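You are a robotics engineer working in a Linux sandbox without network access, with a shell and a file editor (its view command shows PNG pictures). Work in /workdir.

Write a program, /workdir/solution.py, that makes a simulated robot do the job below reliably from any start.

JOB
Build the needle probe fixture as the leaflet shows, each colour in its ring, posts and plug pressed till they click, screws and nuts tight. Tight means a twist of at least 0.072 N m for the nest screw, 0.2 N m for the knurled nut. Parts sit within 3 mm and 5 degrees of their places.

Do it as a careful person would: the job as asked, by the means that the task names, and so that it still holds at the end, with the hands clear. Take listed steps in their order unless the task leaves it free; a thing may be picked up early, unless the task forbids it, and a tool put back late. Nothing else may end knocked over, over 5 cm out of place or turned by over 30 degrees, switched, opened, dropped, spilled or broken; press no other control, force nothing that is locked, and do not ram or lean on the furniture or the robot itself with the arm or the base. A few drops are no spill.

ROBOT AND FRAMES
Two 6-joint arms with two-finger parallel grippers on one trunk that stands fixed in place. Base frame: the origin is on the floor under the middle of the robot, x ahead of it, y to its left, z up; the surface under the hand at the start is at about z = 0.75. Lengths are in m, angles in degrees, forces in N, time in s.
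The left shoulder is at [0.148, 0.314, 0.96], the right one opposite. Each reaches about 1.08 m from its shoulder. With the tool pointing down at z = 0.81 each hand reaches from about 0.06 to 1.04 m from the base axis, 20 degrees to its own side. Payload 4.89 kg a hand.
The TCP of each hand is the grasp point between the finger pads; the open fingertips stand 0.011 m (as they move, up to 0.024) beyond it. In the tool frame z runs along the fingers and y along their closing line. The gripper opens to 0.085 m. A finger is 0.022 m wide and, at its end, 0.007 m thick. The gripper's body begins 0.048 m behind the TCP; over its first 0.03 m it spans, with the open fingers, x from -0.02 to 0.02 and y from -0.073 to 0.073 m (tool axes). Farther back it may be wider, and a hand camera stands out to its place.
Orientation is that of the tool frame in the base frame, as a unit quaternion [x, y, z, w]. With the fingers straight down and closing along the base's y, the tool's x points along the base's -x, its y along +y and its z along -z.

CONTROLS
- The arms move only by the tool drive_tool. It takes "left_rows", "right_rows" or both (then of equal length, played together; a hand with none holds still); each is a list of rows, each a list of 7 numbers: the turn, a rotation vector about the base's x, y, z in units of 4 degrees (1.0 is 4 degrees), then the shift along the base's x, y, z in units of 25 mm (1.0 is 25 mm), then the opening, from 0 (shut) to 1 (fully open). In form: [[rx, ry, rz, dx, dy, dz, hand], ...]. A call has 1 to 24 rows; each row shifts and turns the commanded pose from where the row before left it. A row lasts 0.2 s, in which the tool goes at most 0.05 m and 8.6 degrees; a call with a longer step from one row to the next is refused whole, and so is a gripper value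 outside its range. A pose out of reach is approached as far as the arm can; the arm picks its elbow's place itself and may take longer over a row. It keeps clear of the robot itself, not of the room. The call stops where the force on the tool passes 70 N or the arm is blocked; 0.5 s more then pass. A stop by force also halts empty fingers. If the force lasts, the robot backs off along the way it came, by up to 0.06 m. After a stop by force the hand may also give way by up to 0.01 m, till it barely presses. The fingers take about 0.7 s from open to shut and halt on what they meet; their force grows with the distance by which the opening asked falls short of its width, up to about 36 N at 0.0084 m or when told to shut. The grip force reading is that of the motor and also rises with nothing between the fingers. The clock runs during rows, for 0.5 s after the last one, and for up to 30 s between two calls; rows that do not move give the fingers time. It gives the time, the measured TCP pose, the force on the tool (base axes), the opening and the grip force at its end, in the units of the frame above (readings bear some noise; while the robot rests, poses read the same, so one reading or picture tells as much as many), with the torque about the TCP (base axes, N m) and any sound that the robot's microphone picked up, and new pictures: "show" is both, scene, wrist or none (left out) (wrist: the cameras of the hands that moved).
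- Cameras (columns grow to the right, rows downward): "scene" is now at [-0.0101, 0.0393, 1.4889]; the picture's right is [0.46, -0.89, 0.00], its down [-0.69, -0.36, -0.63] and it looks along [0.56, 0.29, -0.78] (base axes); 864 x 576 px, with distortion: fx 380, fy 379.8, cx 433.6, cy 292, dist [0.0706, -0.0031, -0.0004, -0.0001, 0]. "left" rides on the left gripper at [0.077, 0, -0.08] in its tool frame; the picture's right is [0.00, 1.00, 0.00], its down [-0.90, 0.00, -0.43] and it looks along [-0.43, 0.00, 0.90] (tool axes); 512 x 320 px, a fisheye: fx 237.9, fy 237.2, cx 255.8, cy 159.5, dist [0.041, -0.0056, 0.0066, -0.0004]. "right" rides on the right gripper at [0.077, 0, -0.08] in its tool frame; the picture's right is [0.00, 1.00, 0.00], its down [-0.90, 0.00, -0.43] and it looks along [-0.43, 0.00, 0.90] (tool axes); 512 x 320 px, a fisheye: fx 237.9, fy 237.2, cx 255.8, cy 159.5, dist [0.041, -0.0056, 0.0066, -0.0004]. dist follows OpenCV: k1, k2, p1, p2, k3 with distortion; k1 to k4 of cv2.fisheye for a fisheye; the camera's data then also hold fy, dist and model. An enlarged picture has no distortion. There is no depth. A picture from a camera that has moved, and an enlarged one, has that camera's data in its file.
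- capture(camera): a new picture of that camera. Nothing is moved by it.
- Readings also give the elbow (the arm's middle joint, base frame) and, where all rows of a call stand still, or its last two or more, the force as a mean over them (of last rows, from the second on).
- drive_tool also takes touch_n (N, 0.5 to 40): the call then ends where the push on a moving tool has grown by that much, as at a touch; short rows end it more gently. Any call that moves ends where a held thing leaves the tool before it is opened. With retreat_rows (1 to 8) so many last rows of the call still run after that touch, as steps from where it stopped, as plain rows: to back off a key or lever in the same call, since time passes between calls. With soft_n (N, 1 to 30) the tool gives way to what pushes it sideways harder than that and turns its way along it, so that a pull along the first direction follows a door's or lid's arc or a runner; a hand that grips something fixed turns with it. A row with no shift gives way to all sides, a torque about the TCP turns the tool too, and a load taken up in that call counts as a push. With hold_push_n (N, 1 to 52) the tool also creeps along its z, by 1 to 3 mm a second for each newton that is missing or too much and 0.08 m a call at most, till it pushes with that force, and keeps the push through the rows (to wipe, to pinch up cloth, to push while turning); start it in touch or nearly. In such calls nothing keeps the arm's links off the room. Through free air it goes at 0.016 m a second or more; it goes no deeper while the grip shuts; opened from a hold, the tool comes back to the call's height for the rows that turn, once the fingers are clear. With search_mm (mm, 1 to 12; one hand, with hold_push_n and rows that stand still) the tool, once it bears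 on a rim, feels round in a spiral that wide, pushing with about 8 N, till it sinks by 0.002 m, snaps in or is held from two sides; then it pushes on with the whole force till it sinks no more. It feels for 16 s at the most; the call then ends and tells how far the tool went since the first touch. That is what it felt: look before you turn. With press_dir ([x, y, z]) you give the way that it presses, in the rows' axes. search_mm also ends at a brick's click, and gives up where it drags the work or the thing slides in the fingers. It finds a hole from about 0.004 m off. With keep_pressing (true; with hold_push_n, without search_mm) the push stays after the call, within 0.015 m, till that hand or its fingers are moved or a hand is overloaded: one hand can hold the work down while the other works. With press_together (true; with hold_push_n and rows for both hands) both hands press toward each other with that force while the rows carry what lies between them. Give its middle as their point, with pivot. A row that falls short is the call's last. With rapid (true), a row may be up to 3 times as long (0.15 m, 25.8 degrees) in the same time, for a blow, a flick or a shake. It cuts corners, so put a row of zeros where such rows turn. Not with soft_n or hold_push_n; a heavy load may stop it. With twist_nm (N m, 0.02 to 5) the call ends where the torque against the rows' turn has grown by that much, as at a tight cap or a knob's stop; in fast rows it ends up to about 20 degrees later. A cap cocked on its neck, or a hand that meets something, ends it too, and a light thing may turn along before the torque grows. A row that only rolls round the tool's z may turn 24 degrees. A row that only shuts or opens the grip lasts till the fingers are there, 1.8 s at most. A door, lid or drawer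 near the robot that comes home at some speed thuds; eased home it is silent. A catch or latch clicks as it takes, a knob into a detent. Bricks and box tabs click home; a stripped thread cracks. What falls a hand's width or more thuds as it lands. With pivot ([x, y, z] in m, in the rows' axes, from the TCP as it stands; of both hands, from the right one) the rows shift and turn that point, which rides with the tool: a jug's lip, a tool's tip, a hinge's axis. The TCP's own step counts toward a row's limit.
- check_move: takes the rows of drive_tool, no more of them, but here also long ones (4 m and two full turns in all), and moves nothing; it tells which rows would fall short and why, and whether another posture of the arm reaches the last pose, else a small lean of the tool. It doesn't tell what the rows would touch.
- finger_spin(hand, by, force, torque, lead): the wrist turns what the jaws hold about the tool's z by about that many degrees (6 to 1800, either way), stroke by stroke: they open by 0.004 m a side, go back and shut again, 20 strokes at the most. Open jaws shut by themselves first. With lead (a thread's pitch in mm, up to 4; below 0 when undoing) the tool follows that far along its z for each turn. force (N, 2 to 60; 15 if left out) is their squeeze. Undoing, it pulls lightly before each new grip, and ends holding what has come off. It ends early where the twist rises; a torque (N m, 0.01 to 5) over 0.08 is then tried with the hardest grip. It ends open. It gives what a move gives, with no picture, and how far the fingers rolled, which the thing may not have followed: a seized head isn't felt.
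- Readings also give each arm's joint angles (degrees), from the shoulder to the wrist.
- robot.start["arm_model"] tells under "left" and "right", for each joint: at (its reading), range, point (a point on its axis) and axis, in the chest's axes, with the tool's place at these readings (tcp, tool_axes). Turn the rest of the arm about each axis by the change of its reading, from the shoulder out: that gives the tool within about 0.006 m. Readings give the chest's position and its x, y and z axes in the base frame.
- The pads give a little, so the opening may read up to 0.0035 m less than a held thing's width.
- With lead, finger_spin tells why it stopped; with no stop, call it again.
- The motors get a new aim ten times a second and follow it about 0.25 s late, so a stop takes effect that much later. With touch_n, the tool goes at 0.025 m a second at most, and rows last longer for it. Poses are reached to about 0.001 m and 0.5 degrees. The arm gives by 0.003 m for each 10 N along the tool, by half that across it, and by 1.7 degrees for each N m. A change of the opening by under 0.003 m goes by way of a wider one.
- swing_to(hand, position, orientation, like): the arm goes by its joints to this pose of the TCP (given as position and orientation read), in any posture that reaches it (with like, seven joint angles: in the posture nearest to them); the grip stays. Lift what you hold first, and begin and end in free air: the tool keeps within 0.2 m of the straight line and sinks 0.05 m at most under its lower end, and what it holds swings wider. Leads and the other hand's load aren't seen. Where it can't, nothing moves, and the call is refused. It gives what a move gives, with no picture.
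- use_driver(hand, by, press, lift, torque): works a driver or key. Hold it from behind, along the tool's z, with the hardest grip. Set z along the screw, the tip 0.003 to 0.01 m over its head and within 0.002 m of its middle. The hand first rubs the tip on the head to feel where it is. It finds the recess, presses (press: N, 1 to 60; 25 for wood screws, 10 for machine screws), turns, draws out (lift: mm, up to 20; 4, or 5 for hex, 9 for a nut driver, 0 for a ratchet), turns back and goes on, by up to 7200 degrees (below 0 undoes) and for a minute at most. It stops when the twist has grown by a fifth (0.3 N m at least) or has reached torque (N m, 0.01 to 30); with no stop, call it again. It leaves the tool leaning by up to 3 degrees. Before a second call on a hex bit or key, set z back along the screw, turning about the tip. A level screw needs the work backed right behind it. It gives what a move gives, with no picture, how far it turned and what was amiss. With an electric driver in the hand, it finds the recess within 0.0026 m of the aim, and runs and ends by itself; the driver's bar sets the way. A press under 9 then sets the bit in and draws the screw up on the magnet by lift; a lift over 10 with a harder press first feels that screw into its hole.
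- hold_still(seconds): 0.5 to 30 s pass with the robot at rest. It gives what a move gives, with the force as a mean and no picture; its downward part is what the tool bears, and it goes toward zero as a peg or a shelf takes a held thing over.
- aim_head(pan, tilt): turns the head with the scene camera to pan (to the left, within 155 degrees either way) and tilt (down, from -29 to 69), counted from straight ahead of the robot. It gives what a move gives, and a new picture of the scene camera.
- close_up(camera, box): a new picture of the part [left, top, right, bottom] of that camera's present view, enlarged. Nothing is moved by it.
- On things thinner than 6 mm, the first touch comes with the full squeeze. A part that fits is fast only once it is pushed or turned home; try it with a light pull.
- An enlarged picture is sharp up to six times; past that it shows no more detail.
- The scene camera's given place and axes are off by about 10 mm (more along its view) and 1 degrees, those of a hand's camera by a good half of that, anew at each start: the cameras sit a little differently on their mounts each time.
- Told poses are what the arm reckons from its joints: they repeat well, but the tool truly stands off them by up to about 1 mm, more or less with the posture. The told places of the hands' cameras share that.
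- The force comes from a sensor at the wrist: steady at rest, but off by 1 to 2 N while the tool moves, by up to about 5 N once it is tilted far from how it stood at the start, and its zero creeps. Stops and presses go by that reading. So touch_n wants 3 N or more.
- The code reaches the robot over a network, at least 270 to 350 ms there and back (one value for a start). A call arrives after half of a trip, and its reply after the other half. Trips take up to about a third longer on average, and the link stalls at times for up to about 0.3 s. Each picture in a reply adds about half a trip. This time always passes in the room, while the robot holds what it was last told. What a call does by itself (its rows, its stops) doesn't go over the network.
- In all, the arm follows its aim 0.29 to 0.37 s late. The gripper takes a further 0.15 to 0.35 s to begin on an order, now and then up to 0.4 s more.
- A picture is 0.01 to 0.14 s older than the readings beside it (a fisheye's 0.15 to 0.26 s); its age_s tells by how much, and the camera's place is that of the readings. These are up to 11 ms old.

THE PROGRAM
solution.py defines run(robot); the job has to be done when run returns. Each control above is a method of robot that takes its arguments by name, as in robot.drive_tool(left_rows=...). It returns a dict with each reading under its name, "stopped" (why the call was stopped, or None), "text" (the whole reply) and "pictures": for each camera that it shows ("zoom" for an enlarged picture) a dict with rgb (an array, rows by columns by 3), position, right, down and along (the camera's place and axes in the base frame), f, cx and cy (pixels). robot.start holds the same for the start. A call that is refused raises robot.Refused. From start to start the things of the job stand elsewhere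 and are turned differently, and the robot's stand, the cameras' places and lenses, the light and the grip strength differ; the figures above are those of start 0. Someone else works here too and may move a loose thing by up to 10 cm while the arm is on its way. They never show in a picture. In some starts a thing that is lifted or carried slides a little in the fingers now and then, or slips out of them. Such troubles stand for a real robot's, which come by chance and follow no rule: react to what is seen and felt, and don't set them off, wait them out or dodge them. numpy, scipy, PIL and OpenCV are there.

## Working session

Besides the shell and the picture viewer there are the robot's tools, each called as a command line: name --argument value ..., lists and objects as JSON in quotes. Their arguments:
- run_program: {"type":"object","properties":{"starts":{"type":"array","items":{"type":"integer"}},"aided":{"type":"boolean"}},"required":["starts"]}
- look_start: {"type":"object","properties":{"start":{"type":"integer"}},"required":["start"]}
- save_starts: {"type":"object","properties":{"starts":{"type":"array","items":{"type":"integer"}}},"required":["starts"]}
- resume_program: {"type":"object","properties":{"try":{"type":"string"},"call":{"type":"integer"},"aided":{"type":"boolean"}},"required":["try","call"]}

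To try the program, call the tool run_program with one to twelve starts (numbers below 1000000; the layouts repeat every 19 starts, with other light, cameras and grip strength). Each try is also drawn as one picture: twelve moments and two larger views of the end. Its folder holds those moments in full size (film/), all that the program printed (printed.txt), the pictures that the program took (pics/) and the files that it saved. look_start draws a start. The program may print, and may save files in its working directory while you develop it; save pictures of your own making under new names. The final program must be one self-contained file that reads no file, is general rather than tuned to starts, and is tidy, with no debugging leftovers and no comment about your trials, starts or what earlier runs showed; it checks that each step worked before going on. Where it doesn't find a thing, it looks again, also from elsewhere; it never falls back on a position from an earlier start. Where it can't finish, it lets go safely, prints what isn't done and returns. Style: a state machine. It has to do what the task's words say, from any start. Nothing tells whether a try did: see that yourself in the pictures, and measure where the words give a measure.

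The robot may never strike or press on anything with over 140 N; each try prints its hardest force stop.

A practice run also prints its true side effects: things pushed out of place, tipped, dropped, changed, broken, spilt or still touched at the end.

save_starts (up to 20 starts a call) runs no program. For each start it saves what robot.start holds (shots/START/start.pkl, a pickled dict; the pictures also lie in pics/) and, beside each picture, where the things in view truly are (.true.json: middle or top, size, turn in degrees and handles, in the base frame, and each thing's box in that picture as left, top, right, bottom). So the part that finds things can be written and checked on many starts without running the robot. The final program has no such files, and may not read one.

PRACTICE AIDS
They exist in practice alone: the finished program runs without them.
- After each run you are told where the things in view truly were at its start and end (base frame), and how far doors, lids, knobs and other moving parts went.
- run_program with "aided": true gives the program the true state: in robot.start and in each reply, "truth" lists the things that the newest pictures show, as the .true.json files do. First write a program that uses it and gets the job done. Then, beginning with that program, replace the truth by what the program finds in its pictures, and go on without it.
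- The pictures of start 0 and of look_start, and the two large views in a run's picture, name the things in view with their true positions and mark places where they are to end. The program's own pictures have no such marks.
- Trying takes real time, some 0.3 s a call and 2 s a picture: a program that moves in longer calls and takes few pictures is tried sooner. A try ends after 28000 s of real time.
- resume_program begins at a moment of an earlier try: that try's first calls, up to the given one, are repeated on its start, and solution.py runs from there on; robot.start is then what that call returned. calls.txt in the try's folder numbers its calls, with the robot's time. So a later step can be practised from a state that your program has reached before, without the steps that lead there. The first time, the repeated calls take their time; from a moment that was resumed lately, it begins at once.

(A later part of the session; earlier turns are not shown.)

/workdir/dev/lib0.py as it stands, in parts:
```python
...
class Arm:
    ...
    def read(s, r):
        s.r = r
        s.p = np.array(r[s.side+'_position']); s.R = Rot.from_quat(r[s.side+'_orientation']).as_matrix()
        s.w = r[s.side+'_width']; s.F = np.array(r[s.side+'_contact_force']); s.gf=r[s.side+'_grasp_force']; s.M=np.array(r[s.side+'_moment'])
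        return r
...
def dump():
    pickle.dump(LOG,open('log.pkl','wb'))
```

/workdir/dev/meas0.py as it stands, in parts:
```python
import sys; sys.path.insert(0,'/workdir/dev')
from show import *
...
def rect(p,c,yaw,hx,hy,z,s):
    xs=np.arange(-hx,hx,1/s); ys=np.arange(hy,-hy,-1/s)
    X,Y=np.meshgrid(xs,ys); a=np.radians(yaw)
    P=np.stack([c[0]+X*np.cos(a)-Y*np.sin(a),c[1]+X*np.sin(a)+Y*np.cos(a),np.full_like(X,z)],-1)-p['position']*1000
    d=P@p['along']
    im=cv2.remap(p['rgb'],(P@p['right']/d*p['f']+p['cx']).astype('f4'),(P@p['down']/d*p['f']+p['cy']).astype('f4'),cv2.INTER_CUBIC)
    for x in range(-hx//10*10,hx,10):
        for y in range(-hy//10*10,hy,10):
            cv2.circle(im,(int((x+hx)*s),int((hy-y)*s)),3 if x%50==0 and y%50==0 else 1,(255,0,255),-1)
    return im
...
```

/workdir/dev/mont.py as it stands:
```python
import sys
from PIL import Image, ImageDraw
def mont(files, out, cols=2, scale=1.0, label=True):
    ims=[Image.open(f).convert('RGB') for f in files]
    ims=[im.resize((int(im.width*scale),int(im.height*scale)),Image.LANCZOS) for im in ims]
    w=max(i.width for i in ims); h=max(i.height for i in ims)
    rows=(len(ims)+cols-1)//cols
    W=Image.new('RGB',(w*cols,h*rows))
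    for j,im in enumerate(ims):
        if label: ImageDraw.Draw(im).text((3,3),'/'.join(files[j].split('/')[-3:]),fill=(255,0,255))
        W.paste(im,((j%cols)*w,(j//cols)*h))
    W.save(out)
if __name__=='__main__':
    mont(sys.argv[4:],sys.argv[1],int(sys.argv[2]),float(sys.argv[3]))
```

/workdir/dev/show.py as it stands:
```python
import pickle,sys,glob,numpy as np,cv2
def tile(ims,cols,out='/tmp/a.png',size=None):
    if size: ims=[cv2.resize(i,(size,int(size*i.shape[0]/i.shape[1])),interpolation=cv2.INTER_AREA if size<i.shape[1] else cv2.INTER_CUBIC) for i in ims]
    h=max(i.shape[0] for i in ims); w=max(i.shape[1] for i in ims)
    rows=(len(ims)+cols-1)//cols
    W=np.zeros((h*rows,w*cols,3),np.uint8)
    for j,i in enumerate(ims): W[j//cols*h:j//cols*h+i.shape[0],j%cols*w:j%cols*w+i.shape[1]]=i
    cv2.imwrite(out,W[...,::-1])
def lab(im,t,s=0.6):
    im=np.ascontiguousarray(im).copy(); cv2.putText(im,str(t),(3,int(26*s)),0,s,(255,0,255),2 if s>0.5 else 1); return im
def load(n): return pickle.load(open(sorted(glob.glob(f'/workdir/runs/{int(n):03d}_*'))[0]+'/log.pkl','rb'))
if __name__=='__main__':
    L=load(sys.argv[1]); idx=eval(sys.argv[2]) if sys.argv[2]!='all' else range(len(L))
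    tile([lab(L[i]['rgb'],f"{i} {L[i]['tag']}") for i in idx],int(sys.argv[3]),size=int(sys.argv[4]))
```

View /tmp/a.png

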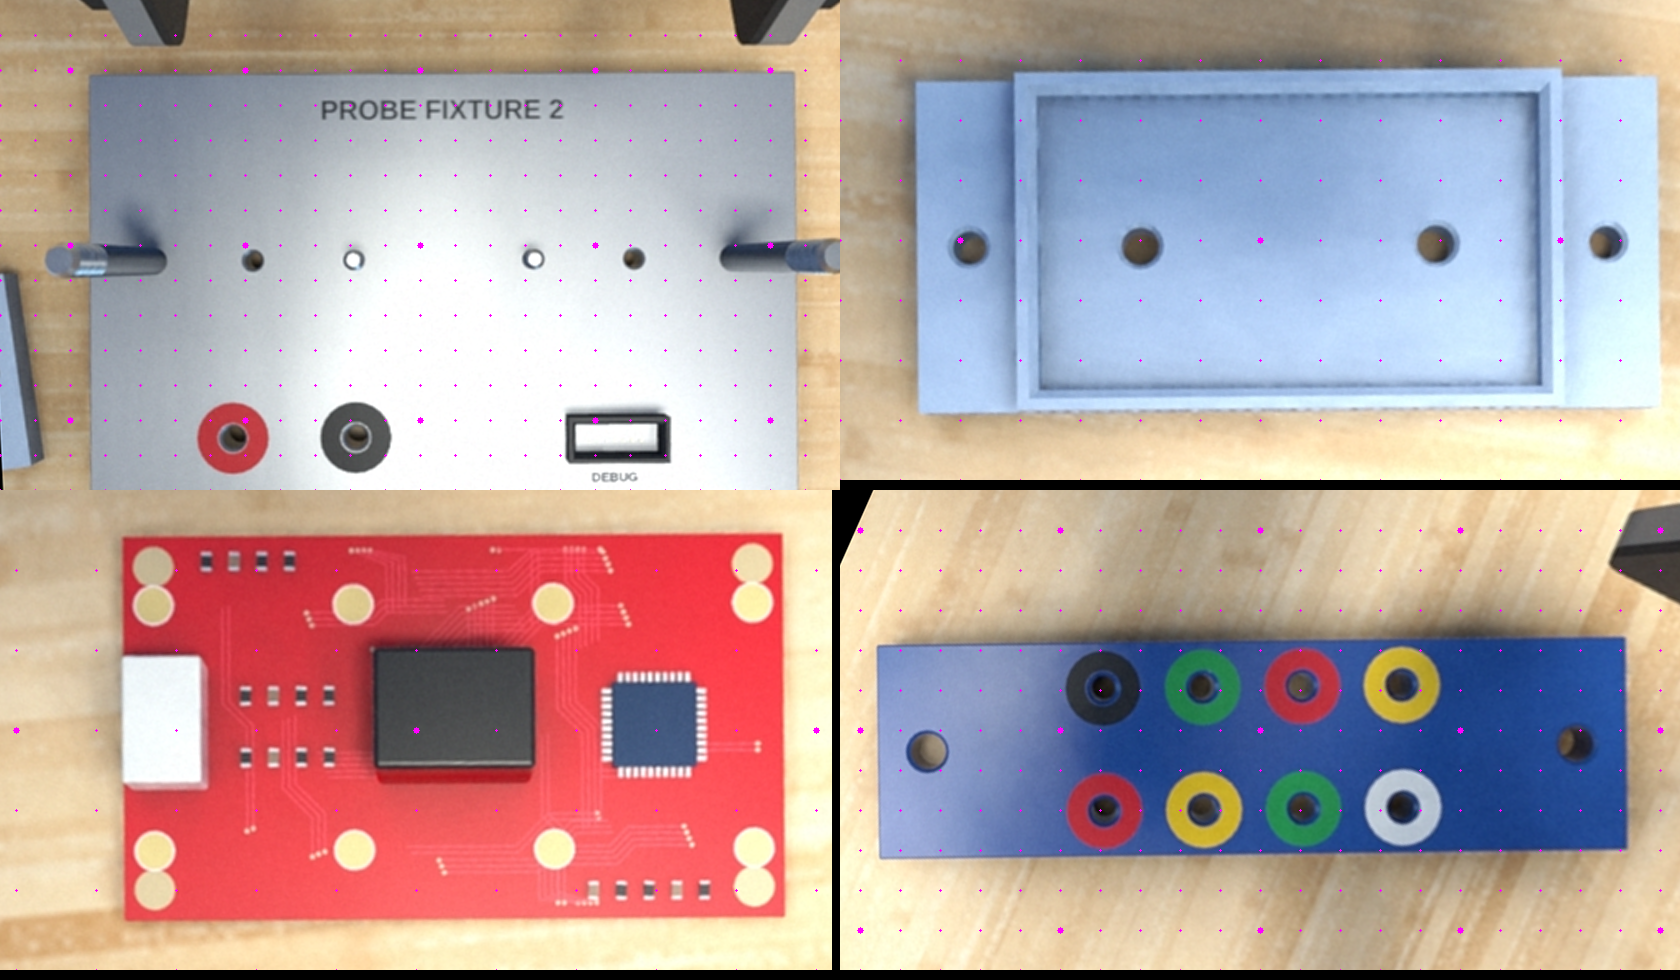

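```bash
mkdir -p /workdir/src; cd /workdir; cat > src/a_geom.py <<'EOF'
"""Builds the needle probe fixture of the leaflet with the left arm.

Lengths are in mm and angles in degrees; a pose is a 4 x 4 matrix in the base
frame. A part's own frame has its origin under its middle, z up and x along it.
"""
import cv2
import numpy as np
from scipy.spatial.transform import Rotation

TABLE = 750.0
UP = np.array([0.0, 0.0, 1.0])
FINGERS_DOWN = np.diag([-1.0, 1.0, -1.0])


# ---------------------------------------------------------------- geometry

def unit(v):
    v = np.asarray(v, float)
    return v / np.maximum(np.linalg.norm(v, axis=-1, keepdims=True), 1e-9)


def turn(rotvec):
    return Rotation.from_rotvec(np.array(rotvec, float), degrees=True).as_matrix()


def rotvec_of(matrix):
    return Rotation.from_matrix(matrix).as_rotvec(degrees=True)


def pose(place=(0, 0, 0), axes=None, yaw=0.0):
    result = np.eye(4)
    result[:3, :3] = turn(UP * yaw) if axes is None else axes
    result[:3, 3] = place
    return result


def inverse(frame):
    return pose(-frame[:3, :3].T @ frame[:3, 3], frame[:3, :3].T)


def apply(frame, points):
    return np.asarray(points, float) @ frame[:3, :3].T + frame[:3, 3]


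def shifted(frame, by):
    return pose(frame[:3, 3] + by, frame[:3, :3])


def turned(frame, rotvec, about):
    """The frame after a turn (base axes) about a point."""
    matrix = turn(rotvec)
    return pose(about - matrix @ about, matrix) @ frame


def swing(a, b):
    """The shortest turn from direction a to direction b."""
    axis = np.cross(a, b)
    angle = np.degrees(np.arctan2(np.linalg.norm(axis), np.dot(a, b)))
    return unit(axis) * angle


def angle_between(a, b):
    return float(np.degrees(np.arctan2(np.linalg.norm(np.cross(a, b)), np.dot(a, b))))


def yaw_of(frame):
    return float(np.degrees(np.arctan2(frame[1, 0], frame[0, 0])))


def tilt_of(frame):
    return angle_between(frame[:3, 2], UP)


def wrap(angle):
    return (angle + 180.0) % 360.0 - 180.0


def level_gap(a, b):
    return float(np.hypot(a[0] - b[0], a[1] - b[1]))


EOF
cat > src/b_shape.py <<'EOF'
# ---------------------------------------------------------------- shapes

class Shape:
    """A thing made of boxes and upright cylinders, with the edges and colours that it shows."""

    def __init__(self, step):
        self.step = step
        self.boxes, self.cylinders, self.walls = [], [], []
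        self.points, self.tangents = np.zeros((0, 3)), np.zeros((0, 3))
        self.spots, self.colours = np.zeros((0, 3)), []

    def _add(self, points, tangents):
        self.points = np.vstack([self.points, points])
        self.tangents = np.vstack([self.tangents, np.broadcast_to(tangents, points.shape)])
        return self

    def line(self, a, b):
        a, b = np.array(a, float), np.array(b, float)
        count = max(1, round(np.linalg.norm(b - a) / self.step))
        return self._add(a + np.outer((np.arange(count) + 0.5) / count, b - a), unit(b - a))

    def rectangle(self, x, y, length, width, z):
        corners = [(x + i * length / 2, y + j * width / 2, z)
                   for i, j in ((1, 1), (-1, 1), (-1, -1), (1, -1))]
        for k in range(4):
            self.line(corners[k - 1], corners[k])
        return self

    def circle(self, x, y, radius, z):
        count = max(12, round(2 * np.pi * radius / self.step))
        a = np.arange(count) * 2 * np.pi / count
        out = np.c_[np.cos(a), np.sin(a), 0 * a]
        return self._add((x, y, z) + radius * out, np.cross(UP, out))

    def box(self, x, y, length, width, low, high, edges="top"):
        self.boxes.append((np.array([x - length / 2, y - width / 2, low]),
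                           np.array([x + length / 2, y + width / 2, high])))
        if "top" in edges:
            self.rectangle(x, y, length, width, high)
        if "foot" in edges:
            self.rectangle(x, y, length, width, low)
        if "side" in edges:
            for i in (-length / 2, length / 2):
                for j in (-width / 2, width / 2):
                    self.line((x + i, y + j, low), (x + i, y + j, high))
        return self

    def cylinder(self, x, y, radius, low, high, edges="top side"):
        self.cylinders.append((x, y, radius, low, high))
        if "top" in edges:
            self.circle(x, y, radius, high)
        if "foot" in edges:
            self.circle(x, y, radius, low)
        if "side" in edges:
            count = max(1, round((high - low) / self.step))
            self.walls += [(x, y, low + (high - low) * (k + 0.5) / count, radius, side)
                           for k in range(count) for side in (-1, 1)]
        return self

    def paint(self, colour, spots):
        self.spots = np.vstack([self.spots, spots])
        self.colours += [colour] * len(spots)
        return self

    def paint_ring(self, colour, x, y, radius, z, count=8):
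        a = np.arange(count) * 2 * np.pi / count
        return self.paint(colour, (x, y, z) + radius * np.c_[np.cos(a), np.sin(a), 0 * a])

    def bounds(self):
        corners = [corner for box in self.boxes for corner in box]
        for x, y, radius, low, high in self.cylinders:
            corners += [(x - radius, y - radius, low), (x + radius, y + radius, high)]
        return np.min(corners, axis=0), np.max(corners, axis=0)

    def hides(self, points, eye, grow=-0.1):
        """Which points lie behind the solids as seen from the eye (all in the shape's frame)."""
        ray = unit(eye - points)
        ray = np.where(np.abs(ray) < 1e-9, 1e-9, ray)
        hidden = np.zeros(len(points), bool)
        for low, high in self.boxes:
            a, b = (low - grow - points) / ray, (high + grow - points) / ray
            enter, leave = np.minimum(a, b).max(1), np.maximum(a, b).min(1)
            hidden |= leave > np.maximum(enter, 0)
        for x, y, radius, low, high in self.cylinders:
            off = points[:, :2] - (x, y)
            square = (ray[:, :2] ** 2).sum(1)
            middle = -(off * ray[:, :2]).sum(1) / square
            room = middle ** 2 - ((off ** 2).sum(1) - (radius + grow) ** 2) / square
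            half = np.sqrt(np.maximum(room, 0))
            a, b = (low - grow - points[:, 2]) / ray[:, 2], (high + grow - points[:, 2]) / ray[:, 2]
            enter = np.maximum(middle - half, np.minimum(a, b))
            leave = np.minimum(middle + half, np.maximum(a, b))
            hidden |= leave > np.maximum(enter, 0)
        return hidden

    def outline(self, eye):
        """Points and tangents of the edges and silhouettes that the eye sees."""
        points, tangents = self.points, self.tangents
        if self.walls:
            walls = np.array(self.walls)
            toward = eye[:2] - walls[:, :2]
            spread = np.arccos(np.minimum(walls[:, 3] / np.linalg.norm(toward, axis=1), 1))
            a = np.arctan2(toward[:, 1], toward[:, 0]) + walls[:, 4] * spread
            rim = (walls[:, :3] + walls[:, 3:4] * np.c_[np.cos(a), np.sin(a), 0 * a])[spread > 1.2]
            points = np.vstack([points, rim])
            tangents = np.vstack([tangents, np.tile(UP, (len(rim), 1))])
        seen = ~self.hides(points, eye)
        return points[seen], tangents[seen]


EOF
cat > dev/meas1.py <<'EOF'
import sys; sys.path.insert(0,'/workdir/dev')
from show import *
exec(open('/workdir/src/a_geom.py').read()); exec(open('/workdir/src/b_shape.py').read())
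from scipy.optimize import least_squares
class V:
    def __init__(s,p):
        s.rgb=p['rgb']; s.f=p['f']; s.c=np.array([p['cx'],p['cy']]); s.told=pose(p['position']*1000,Rotation.from_matrix(np.c_[p['right'],p['down'],p['along']]).as_matrix())
        s.img=cv2.GaussianBlur(s.rgb.astype('f4'),(0,0),0.7); s.tool=pose(p['tcp']*1000,p['R'])
    def cam(s,cal): return s.told@pose(cal[:3],turn(cal[3:6]))
    def proj(s,P,cal):
        q=apply(inverse(s.cam(cal)),P); return q[:,:2]/q[:,2:]*s.f*(1+(cal[6] if len(cal)>6 else 0)/100)+s.c
    def edges(s,uv,n,R):
        t=np.arange(-R-1,R+1.01,0.5); g=(uv[:,None]+n[:,None]*t[None,:,None]).astype('f4')
        pr=cv2.remap(s.img,g[...,0],g[...,1],cv2.INTER_LINEAR,borderMode=cv2.BORDER_REPLICATE)
        m=np.linalg.norm(pr[:,2:]-pr[:,:-2],axis=2); t=t[1:-1]
        a,b,c=m[:,:-2],m[:,1:-1],m[:,2:]; t=t[1:-1]
        sc=np.where((b>=a)&(b>c)&(b>4),b*np.exp(-0.5*(t/R*1.5)**2),0); k=sc.argmax(1); i=np.arange(len(uv))
        off=t[k]+0.5*0.5*(a-c)[i,k]/np.minimum((a-2*b+c)[i,k],-1e-6)
        ok=(sc[i,k]>0)&(uv>3).all(1)&(uv<508).all(1)
        return uv+n*off[:,None],ok
def measure(views,build,par,free,T,cal,dof=(0,1,5),fitcal=False,Rs=(12,8,5,3,2,2)):
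    par=dict(par); cal=np.array(cal,float)
    for R in Rs:
        sh=build(**par); data=[]
        dS={}
        for v in views:
            eye=apply(inverse(T),v.cam(cal)[:3,3])
            def full(s):
                s.hides0=s.hides; s.hides=lambda p,e:np.zeros(len(p),bool); r=s.outline(eye); s.hides=s.hides0; return r
            P,Tg=full(sh); vis=~sh.hides(P,eye)
            D=[]
            for k in free:
                e=1e-4
                Q=full(build(**{**par,k:par[k]+e}))[0]
                if len(Q)!=len(P): e=-e; Q=full(build(**{**par,k:par[k]+e}))[0]
                D.append((Q-P)/e)
            uv=v.proj(apply(T,P),cal); t=unit(v.proj(apply(T,P+0.1*Tg),cal)-uv); n=np.c_[-t[:,1],t[:,0]]
            q,ok=v.edges(uv,n,R); ok&=vis
            data.append((v,P[ok],np.array(D)[:,ok] if free else None,q[ok],n[ok]))
        def un(x):
            d=np.zeros(6); d[list(dof)]=x[:len(dof)]
            return shifted(turned(T,d[3:],T[:3,3]),d[:3]),x[len(dof):len(dof)+len(free)],(cal+x[-len(cal):] if fitcal else cal)
        def res(x):
            T2,dp,c=un(x)
            return np.concatenate([((v.proj(apply(T2,P+(np.tensordot(dp,D,1) if free else 0)),c)-q)*n).sum(1) for v,P,D,q,n in data]+[x*0.05,dp*(3 if R>5 else 0.1)])
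        r=least_squares(res,np.zeros(len(dof)+len(free)+(len(cal) if fitcal else 0)),loss='cauchy',f_scale=R/5)
        T,dp,cal=un(r.x)
        for k,d in zip(free,dp): par[k]+=d
    print('med res',np.median(np.abs(r.fun)).round(3),'pose',T[:3,3].round(2),round(yaw_of(T),2),round(tilt_of(T),2),'cal',cal.round(3) if fitcal else '',{k:round(float(par[k]),2) for k in free})
    return par,T,cal
def draw(v,sh,T,cal,s=1):
    im=cv2.resize(v.rgb,None,fx=s,fy=s,interpolation=cv2.INTER_CUBIC)
    P,_=sh.outline(apply(inverse(T),v.cam(cal)[:3,3]))
    for u in v.proj(apply(T,P),cal): cv2.circle(im,tuple((((u+.5)*s-.5)*16).round().astype(int).tolist()),12,(0,255,0),-1,cv2.LINE_AA,4)
    return im
def base(L=210,W=130,yc=-10,h=10,sx=85,sr=4,sh=68,hx=56,hr=3,dx=26,dr=3,dh=15,rx=-62,bx=-26,ry=-52,rr=10,rh=4.5,kx=52,ky=-52,kl=30,kw=14,kh=16):
    s=Shape(3.01).box(0,yc,L,W,0,h)
    for k in (-1,1):
        s.cylinder(k*sx,0,sr,h,52,'side').cylinder(k*sx,0,sr,52,sh,'top').circle(k*hx,0,hr,h).cylinder(k*dx,0,dr,h,dh)
    for x in (rx,bx): s.circle(x,ry,rr,h).circle(x,ry,rh,h)
    s.box(kx,ky,kl,kw,h,kh,'top foot side')
    return s
def defaults(f): return dict(zip(f.__code__.co_varnames,f.__defaults__))
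if __name__=='__main__':
    L=load(4); vs=[V(p) for p in L]
    # start: red ring centres
    obs=[]
    for v in vs[:7]:
        r=v.rgb.astype(int); m=((r[...,0]-r[...,1]>80)&(abs(r[...,1]-r[...,2])<30)).astype('u1')
        n,lb,st,ce=cv2.connectedComponentsWithStats(m); e=v.proj(np.array([[630,405,760.]]),np.zeros(6))[0]
        k=min([k for k in range(1,n) if st[k,4]>200],key=lambda k:np.linalg.norm(ce[k]-e)); obs.append(ce[k])
    r=least_squares(lambda x:np.concatenate([v.proj(x[None,:3],x[3:])[0]-o for v,o in zip(vs,obs)]+[x[3:6]/20,x[6:]/2]),[630,405,760,0,0,0,0,0,0]); print(r.x.round(2),r.fun.round(1))
    cal=r.x[3:]; T=pose([r.x[0]+52,r.x[1]-62,r.x[2]-10],yaw=-90)
    par,T,cal=measure(vs[:7],base,defaults(base),list(defaults(base))[:3]+list(defaults(base))[4:],T,cal,dof=(0,1,2,5),fitcal=True)
    par,T,cal=measure(vs[:11],base,par,list(par)[:3]+list(par)[4:],T,cal,dof=(0,1,2,5),fitcal=True,Rs=(3,2,2))
    measure(vs[:11],base,par,list(par)[:3]+list(par)[4:],T,np.r_[cal,0],dof=range(6),fitcal=True,Rs=(3,2,2))
    for v in vs[:7]: measure([v],base,par,[],T,cal,dof=(0,1,2,5),Rs=(3,2)); print('   mount',(inverse(v.tool)@v.told)[:3,3].round(2))
    pickle.dump((par,T,cal),open('/tmp/cal0.pkl','wb'))
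    tile([draw(vs[i],base(**par),T,cal) for i in (0,2,6,8,9,10)],3)
EOF
time python3 dev/meas1.py
```

```text
[ 6.2884e+02  4.1113e+02  7.6221e+02  5.4400e+00  4.0000e-01 -6.3900e+00
 -1.9000e-01 -3.3000e-01  3.4000e-01] [ 0.4 -0.1 -0.  -0.2 -0.4  0.2  0.2  0.1 -0.   0.  -0.4  0.   0.2 -0.1
  0.3  0.  -0.3 -0.1 -0.2  0.2]
med res 0.291 pose [680.33 349.46 752.62] -90.02 0.0 cal [  5.273   0.22  -11.02   -0.301  -0.269   0.301] {'L': 209.18, 'W': 125.49, 'yc': -7.52, 'sx': 85.67, 'sr': 3.97, 'sh': 66.89, 'hx': 56.42, 'hr': 3.07, 'dx': 26.41, 'dr': 1.95, 'dh': 13.32, 'rx': -62.57, 'bx': -26.26, 'ry': -52.4, 'rr': 10.44, 'rh': 4.59, 'kx': 50.31, 'ky': -52.31, 'kl': 29.24, 'kw': 13.23, 'kh': 16.0}
med res 0.31 pose [680.4  349.46 752.68] -90.0 0.0 cal [  4.999   0.568 -10.395  -0.219  -0.219   0.311] {'L': 208.66, 'W': 125.19, 'yc': -7.58, 'sx': 85.36, 'sr': 3.97, 'sh': 66.92, 'hx': 56.28, 'hr': 3.12, 'dx': 26.28, 'dr': 2.02, 'dh': 13.12, 'rx': -62.41, 'bx': -26.19, 'ry': -52.32, 'rr': 10.41, 'rh': 4.6, 'kx': 50.18, 'ky': -52.22, 'kl': 29.27, 'kw': 13.17, 'kh': 16.27}
med res 0.302 pose [680.41 349.48 752.62] -89.93 0.09 cal [ 5.012  0.507 -9.965 -0.227 -0.213  0.227 -0.158] {'L': 208.7, 'W': 125.2, 'yc': -7.6, 'sx': 85.39, 'sr': 3.98, 'sh': 66.86, 'hx': 56.3, 'hr': 3.16, 'dx': 26.3, 'dr': 2.07, 'dh': 13.02, 'rx': -62.41, 'bx': -26.17, 'ry': -52.32, 'rr': 10.42, 'rh': 4.6, 'kx': 50.17, 'ky': -52.24, 'kl': 29.29, 'kw': 13.22, 'kh': 16.26}
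med res 0.158 pose [680.31 349.29 753.13] -90.01 0.0 cal  {}
   mount [ 76.6  -0.2 -79.7]
med res 0.262 pose [680.48 349.64 752.62] -89.97 0.0 cal  {}
   mount [ 76.63  -0.27 -79.48]
med res 0.224 pose [680.36 349.3  752.53] -90.01 0.0 cal  {}
   mount [ 77.31   0.15 -79.48]
med res 0.26 pose [680.34 349.48 752.63] -90.05 0.0 cal  {}
   mount [ 76.77   0.25 -79.42]
med res 0.245 pose [680.38 349.49 752.48] -90.02 0.0 cal  {}
   mount [ 76.5   -0.25 -79.61]
med res 0.206 pose [679.98 349.59 752.6 ] -89.98 0.0 cal  {}
   mount [ 7.710e+01 -3.000e-02 -7.945e+01]
med res 0.228 pose [680.4  349.43 752.68] -89.98 0.0 cal  {}
   mount [ 77.1   -0.2  -79.68]
real	0m15.555s
user	0m22.007s
sys	0m0.443s
```

View /tmp/a.png

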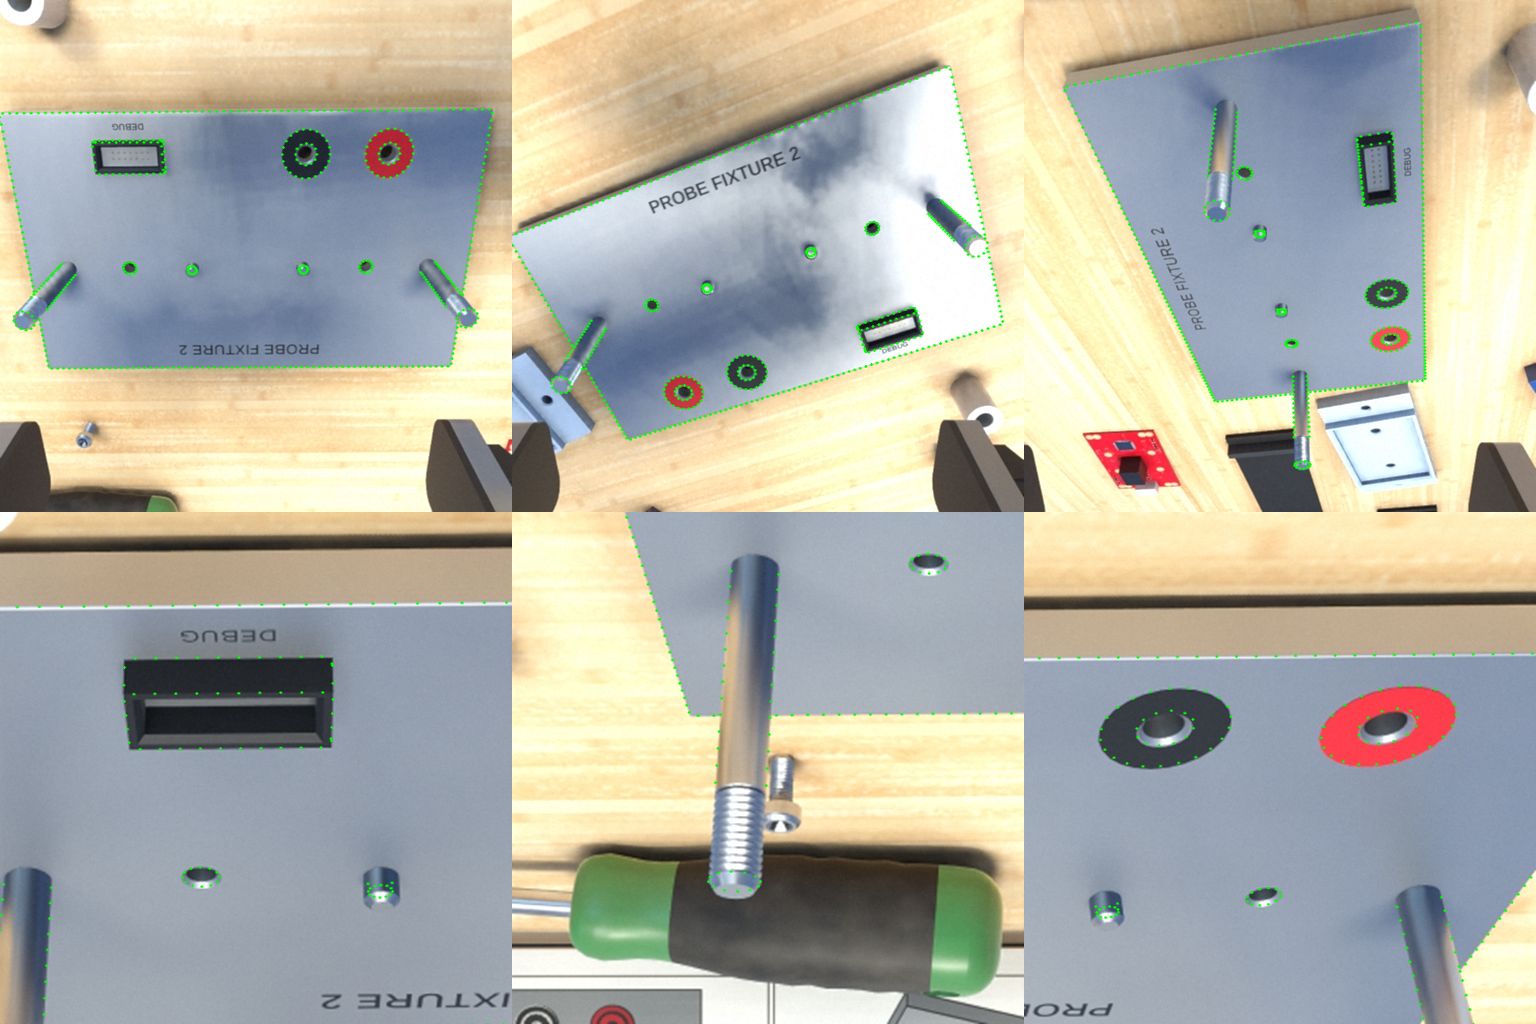

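```bash
cd /workdir; cat > dev/meas2.py <<'EOF'
from meas1 import *
L=load(4); vs=[V(p) for p in L]
par,T,cal=pickle.load(open('/tmp/cal0.pkl','rb'))
par.update(sx=85,hx=56,dx=26,rx=-62,bx=-26,ry=-52,kx=50,ky=-52,dr=3,dh=15)
par,T,cal=measure(vs[:11],base,par,['L','W','yc','sh','kl','kw','kh','rr','dh','dr'],T,cal,dof=(0,1,2,5),fitcal=True,Rs=(3,2,2))
pickle.dump(cal,open('/tmp/cal.pkl','wb'))
M=[inverse(v.tool)@v.told for v in vs]; print('mount',np.mean(M,0).round(4),np.std([m[:3,3] for m in M],0),np.std([rotvec_of(m[:3,:3]@M[0][:3,:3].T) for m in M],0))
Mm=np.mean(M,0); print('tcp noise',np.std([(v.told@np.linalg.inv(Mm))[:3,3]-v.tool[:3,3] for v in vs],0))
def nest(L=130,W=58,e=8,h=13,rl=95,pl=89,pw=52,hx=56,hr=3.3,dx=26,dr=3.7,fz=8):
    s=Shape(3.01).box(0,0,L,W,0,e,'top side').rectangle(0,0,rl,W,h).rectangle(0,0,pl,pw,h)
    for k in (-1,1):
        s.circle(k*hx,0,hr,e).circle(k*dx,0,dr,fz).box(k*(rl+pl)/4,0,(rl-pl)/2,W,e-1,h,'').box(0,k*(W+pw)/4,rl,(W-pw)/2+.4,e-1,h,'')
    return s
def board(L=86,W=50,t=1.6,bl=20,bw=15,bh=15.6,bx=0,cx=-37,cl=10,cw=16,ch=7.6,px=13,qx=39,py=16,pr=2.7):
    s=Shape(2.01).box(0,0,L,W,0,t).box(bx,0,bl,bw,t,bh,'top side foot').box(cx,0,cl,cw,t,ch,'top side foot')
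    for x in (-qx,-px,px,qx):
        for y in (-py,py): s.circle(x,y,pr,t)
    return s
def bridge(L=196,W=56,h=12,sx=85,sr=5,px=13,qx=39,py=16,r=10,hr=4.3):
    s=Shape(3.01).box(0,0,L,W,0,h,'top side').circle(sx,0,sr,h).circle(-sx,0,sr,h)
    for x in (-qx,-px,px,qx):
        for y in (-py,py): s.circle(x,y,r,h).circle(x,y,hr,h)
    return s
def nut(r=11.7,h=14,lo=4,hr=4.5): return Shape(1.01).cylinder(0,0,r,lo,h,'top side foot').circle(0,0,hr,h)
def plug(L=30,W=14,h=20,lo=6,tl=24,tw=8): return Shape(1.01).box(0,0,L,W,lo,h,'top side foot').box(0,0,tl,tw,0,lo,'side foot')
def sleeve(r=8.5,h=30,hr=4.5): return Shape(1.01).cylinder(0,0,r,0,h).circle(0,0,hr,h)
def screw(r=4.5,h=15.5,lo=12,sr=2.4): return Shape(.71).cylinder(0,0,r,lo,h,'top side foot').cylinder(0,0,sr,0,lo,'side')
def post(r=7,h=30,lo=8,pr=3,hr=2): return Shape(1.01).cylinder(0,0,r,lo,h,'top side foot').cylinder(0,0,pr,0,lo,'side').circle(0,0,hr,h)
def block(L=136,W=66,h=38,px=18,qx=54,py=21,r=6,t=59):
    s=Shape(2.01).box(0,0,L,W,0,h,'top side')
    for x in (-qx,-px,px,qx):
        for y in (-py,py): s.cylinder(x,y,r,h,t,'top side foot')
    return s
ims=[]
for f,i,p,yaw in ((nest,11,(638,542),-82),(board,14,(820,540),-95),(bridge,17,(450,455),24),(nut,20,(489,280),0),(plug,23,(527,281),-112),(sleeve,26,(569,269),0),(block,29,(569,133),-81),(screw,32,(668,56),0),(post,35,(728,30),0)):
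    if f is plug:
        v=vs[23]; c=v.cam(cal); pts=[]
        for u in ((57,185),(333,242),(318,356),(50,294)):
            d=c[:3,:3]@np.r_[(np.array(u)-v.c)/v.f,1]; pts.append(c[:3,3]+d*(770-c[2,3])/d[2])
        p=np.mean(pts,0)[:2]; d=pts[1]-pts[0]; yaw=np.degrees(np.arctan2(d[1],d[0]))
    print(f.__name__,end=' ')
    q,T,_=measure(vs[i:i+3],f,defaults(f),list(defaults(f)),pose([*p,750.3],yaw=yaw),cal,dof=(0,1,5) if yaw else (0,1),Rs=(20,12,8,5,5,3,2) if f in(plug,nut,post,block) else (8,5,5,3,2))
    ims+=[draw(vs[i+2],f(**q),T,cal)]
tile(ims,3)
EOF
cd dev; time python3 meas2.py
```

```text
med res 0.339 pose [680.36 349.5  752.31] -89.79 0.0 cal [ 4.34   0.485 -8.855 -0.177 -0.063  0.143] {'L': 207.68, 'W': 124.68, 'yc': -7.54, 'sh': 66.58, 'kl': 29.17, 'kw': 13.16, 'kh': 16.28, 'rr': 10.38, 'dh': 14.89, 'dr': 3.04}
mount [[-4.00000e-04 -9.02900e-01 -4.29900e-01  7.68905e+01]
 [ 1.00000e+00 -1.00000e-04 -8.00000e-04 -2.08800e-01]
 [ 7.00000e-04 -4.29900e-01  9.02900e-01 -7.94617e+01]
 [ 0.00000e+00  0.00000e+00  0.00000e+00  1.00000e+00]] [0.29000349 0.18155994 0.19840361] [0.05321351 0.07149829 0.07074079]
tcp noise [0.26710413 0.22788658 0.18286248]
nest med res 0.348 pose [638.86 541.62 750.3 ] -81.61 0.0 cal  {'L': 129.99, 'W': 58.03, 'e': 7.27, 'h': 12.27, 'rl': 93.77, 'pl': 89.76, 'pw': 53.96, 'hx': 56.12, 'hr': 2.87, 'dx': 25.95, 'dr': 3.14, 'fz': 6.49}
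board med res 0.326 pose [820.45 539.33 750.3 ] -94.79 0.0 cal  {'L': 85.97, 'W': 49.98, 't': 1.05, 'bl': 19.52, 'bw': 14.79, 'bh': 14.62, 'bx': -0.12, 'cx': -37.03, 'cl': 9.98, 'cw': 15.96, 'ch': 7.75, 'px': 12.99, 'qx': 38.97, 'py': 16.0, 'pr': 2.7}
bridge med res 0.233 pose [450.71 454.29 750.3 ] 24.5 0.0 cal  {'L': 195.48, 'W': 55.76, 'h': 10.84, 'sx': 85.1, 'sr': 5.33, 'px': 13.03, 'qx': 39.04, 'py': 16.05, 'r': 9.88, 'hr': 4.34}
nut med res 0.827 pose [489.07 279.14 750.3 ] 0.0 0.0 cal  {'r': 12.5, 'h': 12.81, 'lo': 3.26, 'hr': 4.23}
plug med res 0.381 pose [527.22 280.35 750.3 ] 76.33 0.0 cal  {'L': 31.48, 'W': 13.88, 'h': 22.28, 'lo': 4.84, 'tl': 25.78, 'tw': 0.5}
sleeve med res 0.4 pose [569.55 268.4  750.3 ] 0.0 0.0 cal  {'r': 9.0, 'h': 28.87, 'hr': 4.53}
block med res 0.245 pose [569.32 132.71 750.3 ] -80.67 0.0 cal  {'L': 139.88, 'W': 71.97, 'h': 37.34, 'px': 17.98, 'qx': 54.01, 'py': 21.0, 'r': 6.24, 't': 58.33}
screw med res 0.493 pose [668.67  55.61 750.3 ] 0.0 0.0 cal  {'r': 4.08, 'h': 14.68, 'lo': 10.6, 'sr': 2.49}
post med res 0.703 pose [728.69  29.55 750.3 ] 0.0 0.0 cal  {'r': 7.07, 'h': 28.87, 'lo': 6.94, 'pr': 2.71, 'hr': 1.95}
real	0m9.655s
user	0m11.663s
sys	0m0.437s
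```

View /tmp/a.png

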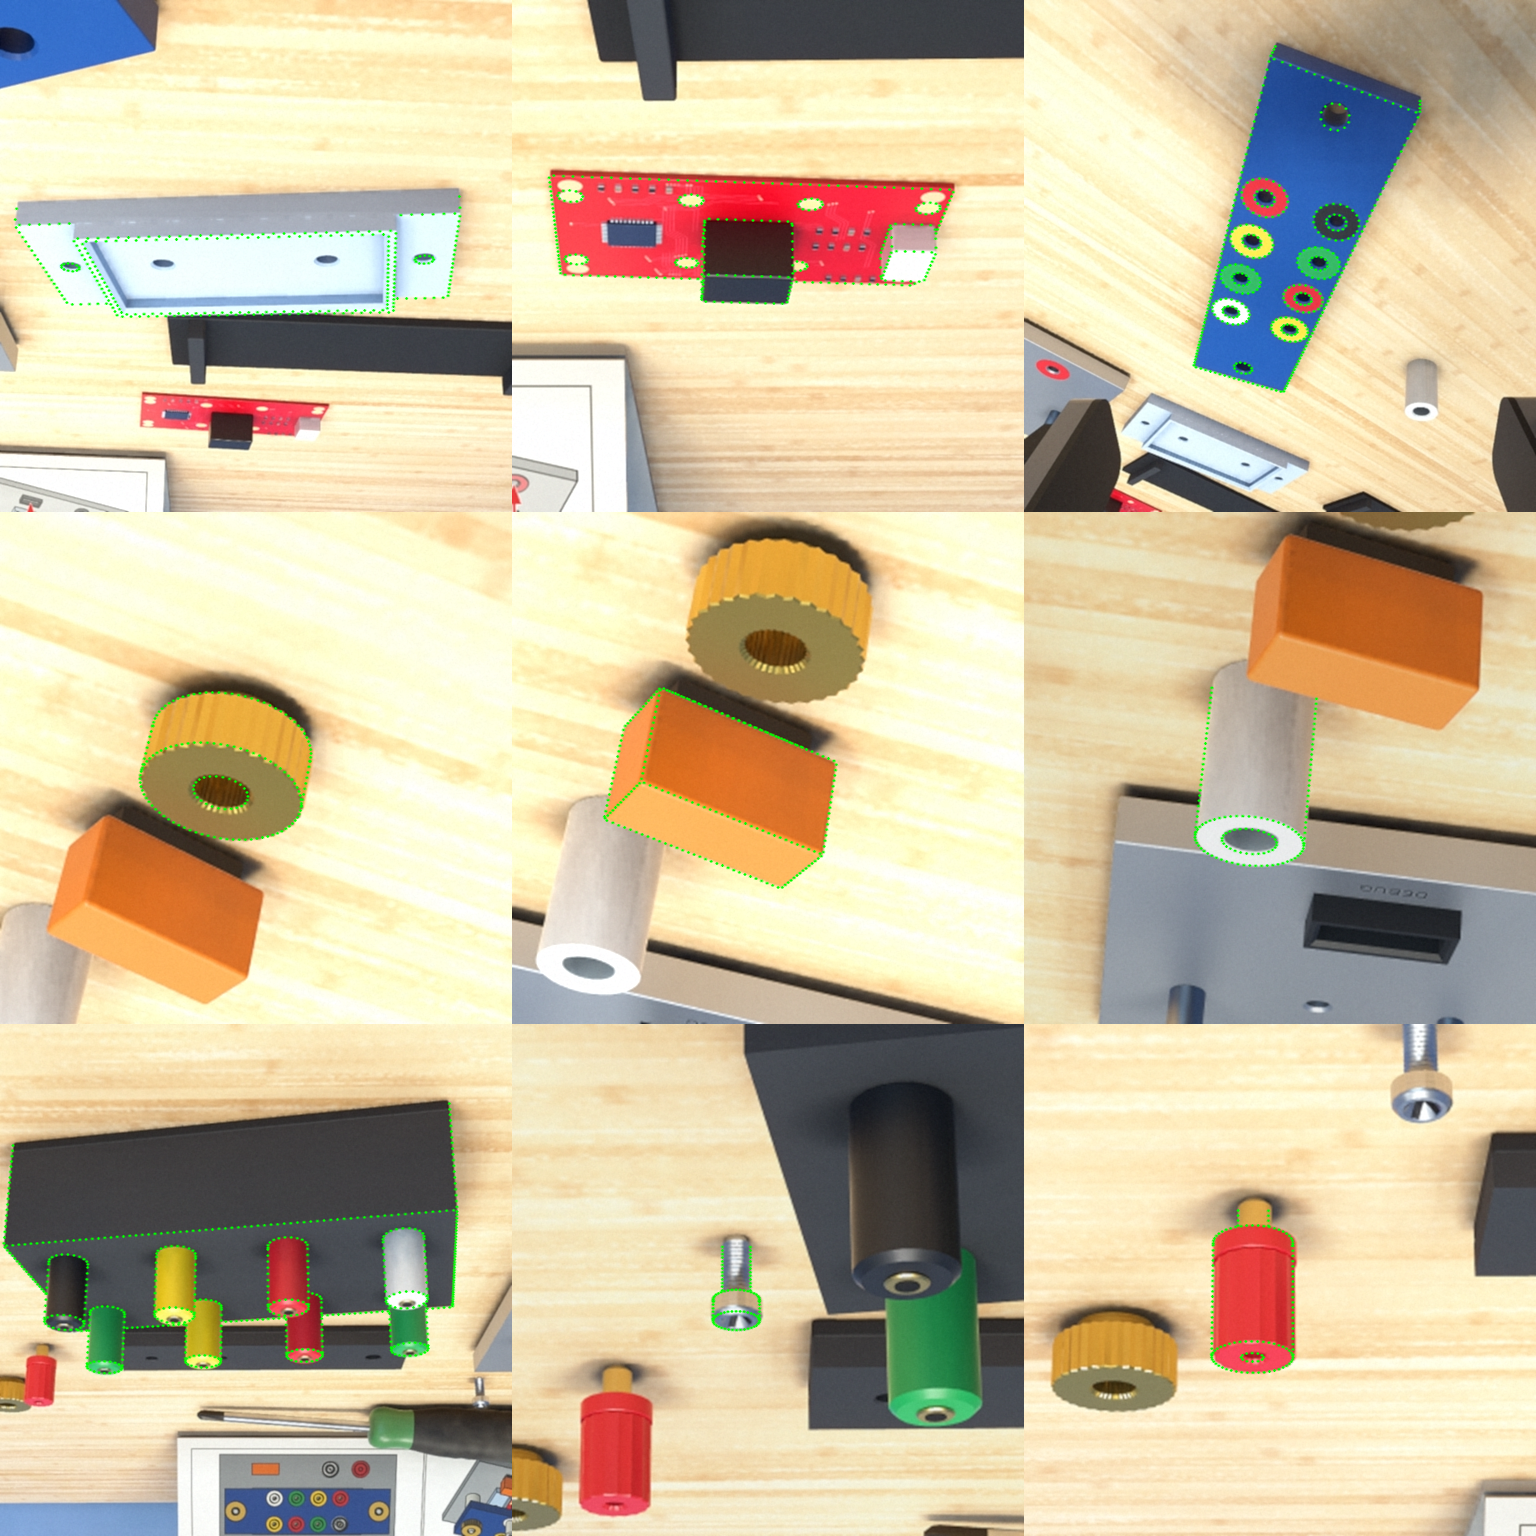

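```bash
cd /workdir
cat > dev/lib1.py <<'EOF'
import pickle, time
LOG=[]
MOUNT=pose([76.89,-0.21,-79.46],Rotation.from_matrix([[-0.0004,-0.9029,-0.4299],[1,-0.0001,-0.0008],[0.0007,-0.4299,0.9029]]).as_matrix())
def join(yaw,tilt=(0,0,0)): return turn(tilt)@turn(UP*yaw)@FINGERS_DOWN
def split(R,mid=0):
    t=swing(-UP,R[:,2]); return wrap(yaw_of(turn(-t)@R@FINGERS_DOWN)-mid)+mid,t
def tip(w): return 24.3-57.15+np.sqrt(57.15**2-(w/2-5.8)**2)
class Arm:
    def __init__(s, robot, side):
        s.robot, s.side = robot, side
        s.read(robot.start); s.open = min(1.0, s.w/85); s.cmd=s.T.copy()
        if s.gf>5: s.open=0.0
    def read(s, r):
        s.r = r
        s.T = pose(np.array(r[s.side+'_position'])*1000,Rotation.from_quat(r[s.side+'_orientation']).as_matrix())
        s.w = r[s.side+'_width']*1000; s.F = np.array(r[s.side+'_contact_force']); s.gf=r[s.side+'_grasp_force']; s.M=np.array(r[s.side+'_moment'])
        return r
    def mid(s): return s.r[s.side+'_joint angles'][0]*(-1 if s.side=='left' else 1)
    def play(s,Ts,ws=None,tag='go',**kw):
        rows=[]
        for i,T in enumerate(Ts):
            if ws is not None: s.open=float(np.clip(ws[i]/85,0,1))
            rows.append([*map(float,rotvec_of(T[:3,:3]@s.cmd[:3,:3].T)/4),*map(float,(T[:3,3]-s.cmd[:3,3])/25),s.open]); s.cmd=T
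        rows=np.round(rows,6).tolist()
        while rows:
            r = s.read(s.robot.drive_tool(**{s.side+'_rows': rows[:24]}, **kw)); rows = rows[24:]
            if r['stopped']: break
        s.say(tag)
        if r['stopped'] or 'hold_push_n' in kw: s.cmd=s.T.copy()
        return r
    def go(s, T, w=None, step=40, n=1, rest=0, **kw):
        if w is not None: s.open = float(np.clip(w/85,0,1))
        y0,t0=split(s.cmd[:3,:3],s.mid()); y1,t1=split(T[:3,:3],s.mid()); d=T[:3,3]-s.cmd[:3,3]
        n = int(max(n, np.ceil(np.linalg.norm(d)/step), np.ceil((abs(y1-y0)+np.linalg.norm(t1-t0))/8.0)))
        return s.play([pose(s.cmd[:3,3]+d*k/n,join(y0+(y1-y0)*k/n,t0+(t1-t0)*k/n)) for k in range(1,n+1)]+[T]*rest,**kw)
    def up(s,d,**kw): return s.go(shifted(s.cmd,UP*d),**kw)
    def still(s,n=1,w=None,**kw):
        if w is not None: s.open = float(np.clip(w/85,0,1))
        return s.play([s.cmd]*n,tag='still',**kw)
    def call(s,name,**kw):
        s.read(getattr(s.robot,name)(**kw)); s.say(name); s.cmd=s.T.copy(); s.open=min(1,s.w/85)
    def say(s, tag):
        r=s.r
        extra=[l for l in r['text'].split('\n') if not l.startswith(('left_','right_','chest','head','time_s','left joints','right joints'))]
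        print(f"{r['time_s']:.1f} {tag} {np.round(s.T[:3,3],1)} e{np.round(s.T[:3,3]-s.cmd[:3,3],1)} w{s.w:.1f} g{s.gf} F{s.F} M{s.M}", ('STOP:'+r['stopped']) if r['stopped'] else '', extra or '')
    def zoom(s, box, tag=''):
        r = s.robot.close_up(camera=s.side, box=[int(round(b)) for b in box])
        p = r['pictures']['zoom']
        LOG.append(dict(p, tcp=s.T[:3,3]/1000, R=s.T[:3,:3], tag=tag, box=box, truth=r.get('truth'), w=s.w))
        T=pose(p['position']*1000,Rotation.from_matrix(np.c_[p['right'],p['down'],p['along']]).as_matrix())@inverse(MOUNT)
        print('   pic',len(LOG)-1,tag,'cam-cmd',(T[:3,3]-s.cmd[:3,3]).round(2),rotvec_of(T[:3,:3]@s.cmd[:3,:3].T).round(2),[(t['centre'],t['yaw'],t['tilt'],t['foot_top_z']) for t in r.get('truth',[]) if tag and tag in t['name']])
        s.seen=T
    def zoom_at(s,P,half,tag=''):
        v=apply(inverse(s.T@MOUNT),P); r = np.hypot(v[0],v[1]); t=np.arctan2(r,v[2])
        u=np.array([256,160])+238*t*(1+0.041*t*t)*v[:2]/max(r,1e-9)
        h=min(159,max(238*half/np.linalg.norm(v),20)); u=np.clip(u,[h,h],[512-h,320-h])
        return s.zoom([u[0]-h,u[1]-h,u[0]+h,u[1]+h],tag)
def dump(): pickle.dump(LOG,open('log.pkl','wb'))
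Z=749.3
BASE=pose([680.4,349.5,Z+13],yaw=-89.9)
def tool(p,yaw,w,tilt=(0,0,0),off=0):
    R=join(yaw,tilt); return pose(np.array(p)-R@[off,0,tip(w)],R)
def high(T,z=900): return shifted(T,UP*(z-T[2,3]))
EOF
cat > dev/t1.py <<'EOF'
def run(robot):
    L,Rr=Arm(robot,'left'),Arm(robot,'right')
    Rr.go(pose([450,-450,1080],FINGERS_DOWN))
    T=tool([570,380,Z+5],0,0)
    L.go(high(T),w=0); L.zoom_at(T[:3,3],30); L.cmd=L.seen
    L.go(T,rest=3); L.zoom_at(T[:3,3],30)
    for d in (-3,-1,-1,-1,-1,-1): L.up(d,rest=3)
    L.zoom_at(T[:3,3],30)
    L.up(8); L.up(-12,step=1,touch_n=3); L.zoom_at(T[:3,3],30); L.cmd=L.seen; L.up(10);L.zoom_at(T[:3,3],30); L.cmd=L.seen
    L.go(high(T))
    T=tool([638.86,541.62,Z+2],-81.6,58)
    L.go(high(T),w=75); L.go(shifted(T,UP*0),step=25); L.zoom_at(T[:3,3],60,'board nest'); L.still(w=0); L.still(3); L.go(high(T),rest=3); L.zoom_at(L.T[:3,3]-UP*30,80,'board nest')
    T=tool(BASE[:3,3]+UP*2,-89.9,58)
    L.go(high(T)); L.go(shifted(T,UP*9),step=25,rest=3); L.zoom_at(BASE[:3,3],80,'board nest')
    for d in (-3,-3,-2,-1,-1): L.up(d,rest=3)
    L.still(w=72); L.go(high(T)); L.zoom_at(BASE[:3,3],70,'board nest')
    # screw, held at the pad's corner, leaning to the nest's middle
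    for P,sx in (([668.67,55.61],56),):
        yaw=-90 if sx>0 else 90
        tl=turn(UP*yaw)@[0,-15,0]
        T=tool([*P,Z+12.3],yaw,9,tl,8.5)
        L.go(high(T),w=20); L.zoom_at([*P,Z+8],25,'screw'); L.go(shifted(T,UP*15)); L.go(T,step=5); L.zoom_at([*P,Z+8],20,'screw'); L.still(w=6); L.still(3); L.zoom_at([*P,Z+8],20,'screw')
        L.go(high(T)); L.zoom_at(apply(L.T,[8,0,28]),20,'screw')
        H=apply(BASE,[sx,0,0]); T=tool(H+UP*(12.3+10),yaw,9,tl,8.5)
        L.go(high(T)); L.go(T,step=20,rest=3); L.zoom_at(H+UP*12,20,'screw')
        for d in (-3,-3,-2,-1,-1,-1,-1): L.up(d,rest=3)
        L.zoom_at(H+UP*12,20,'screw')
    dump()
EOF
cat src/a_geom.py dev/lib1.py dev/t1.py > solution.py
```

```text
(no output)
```

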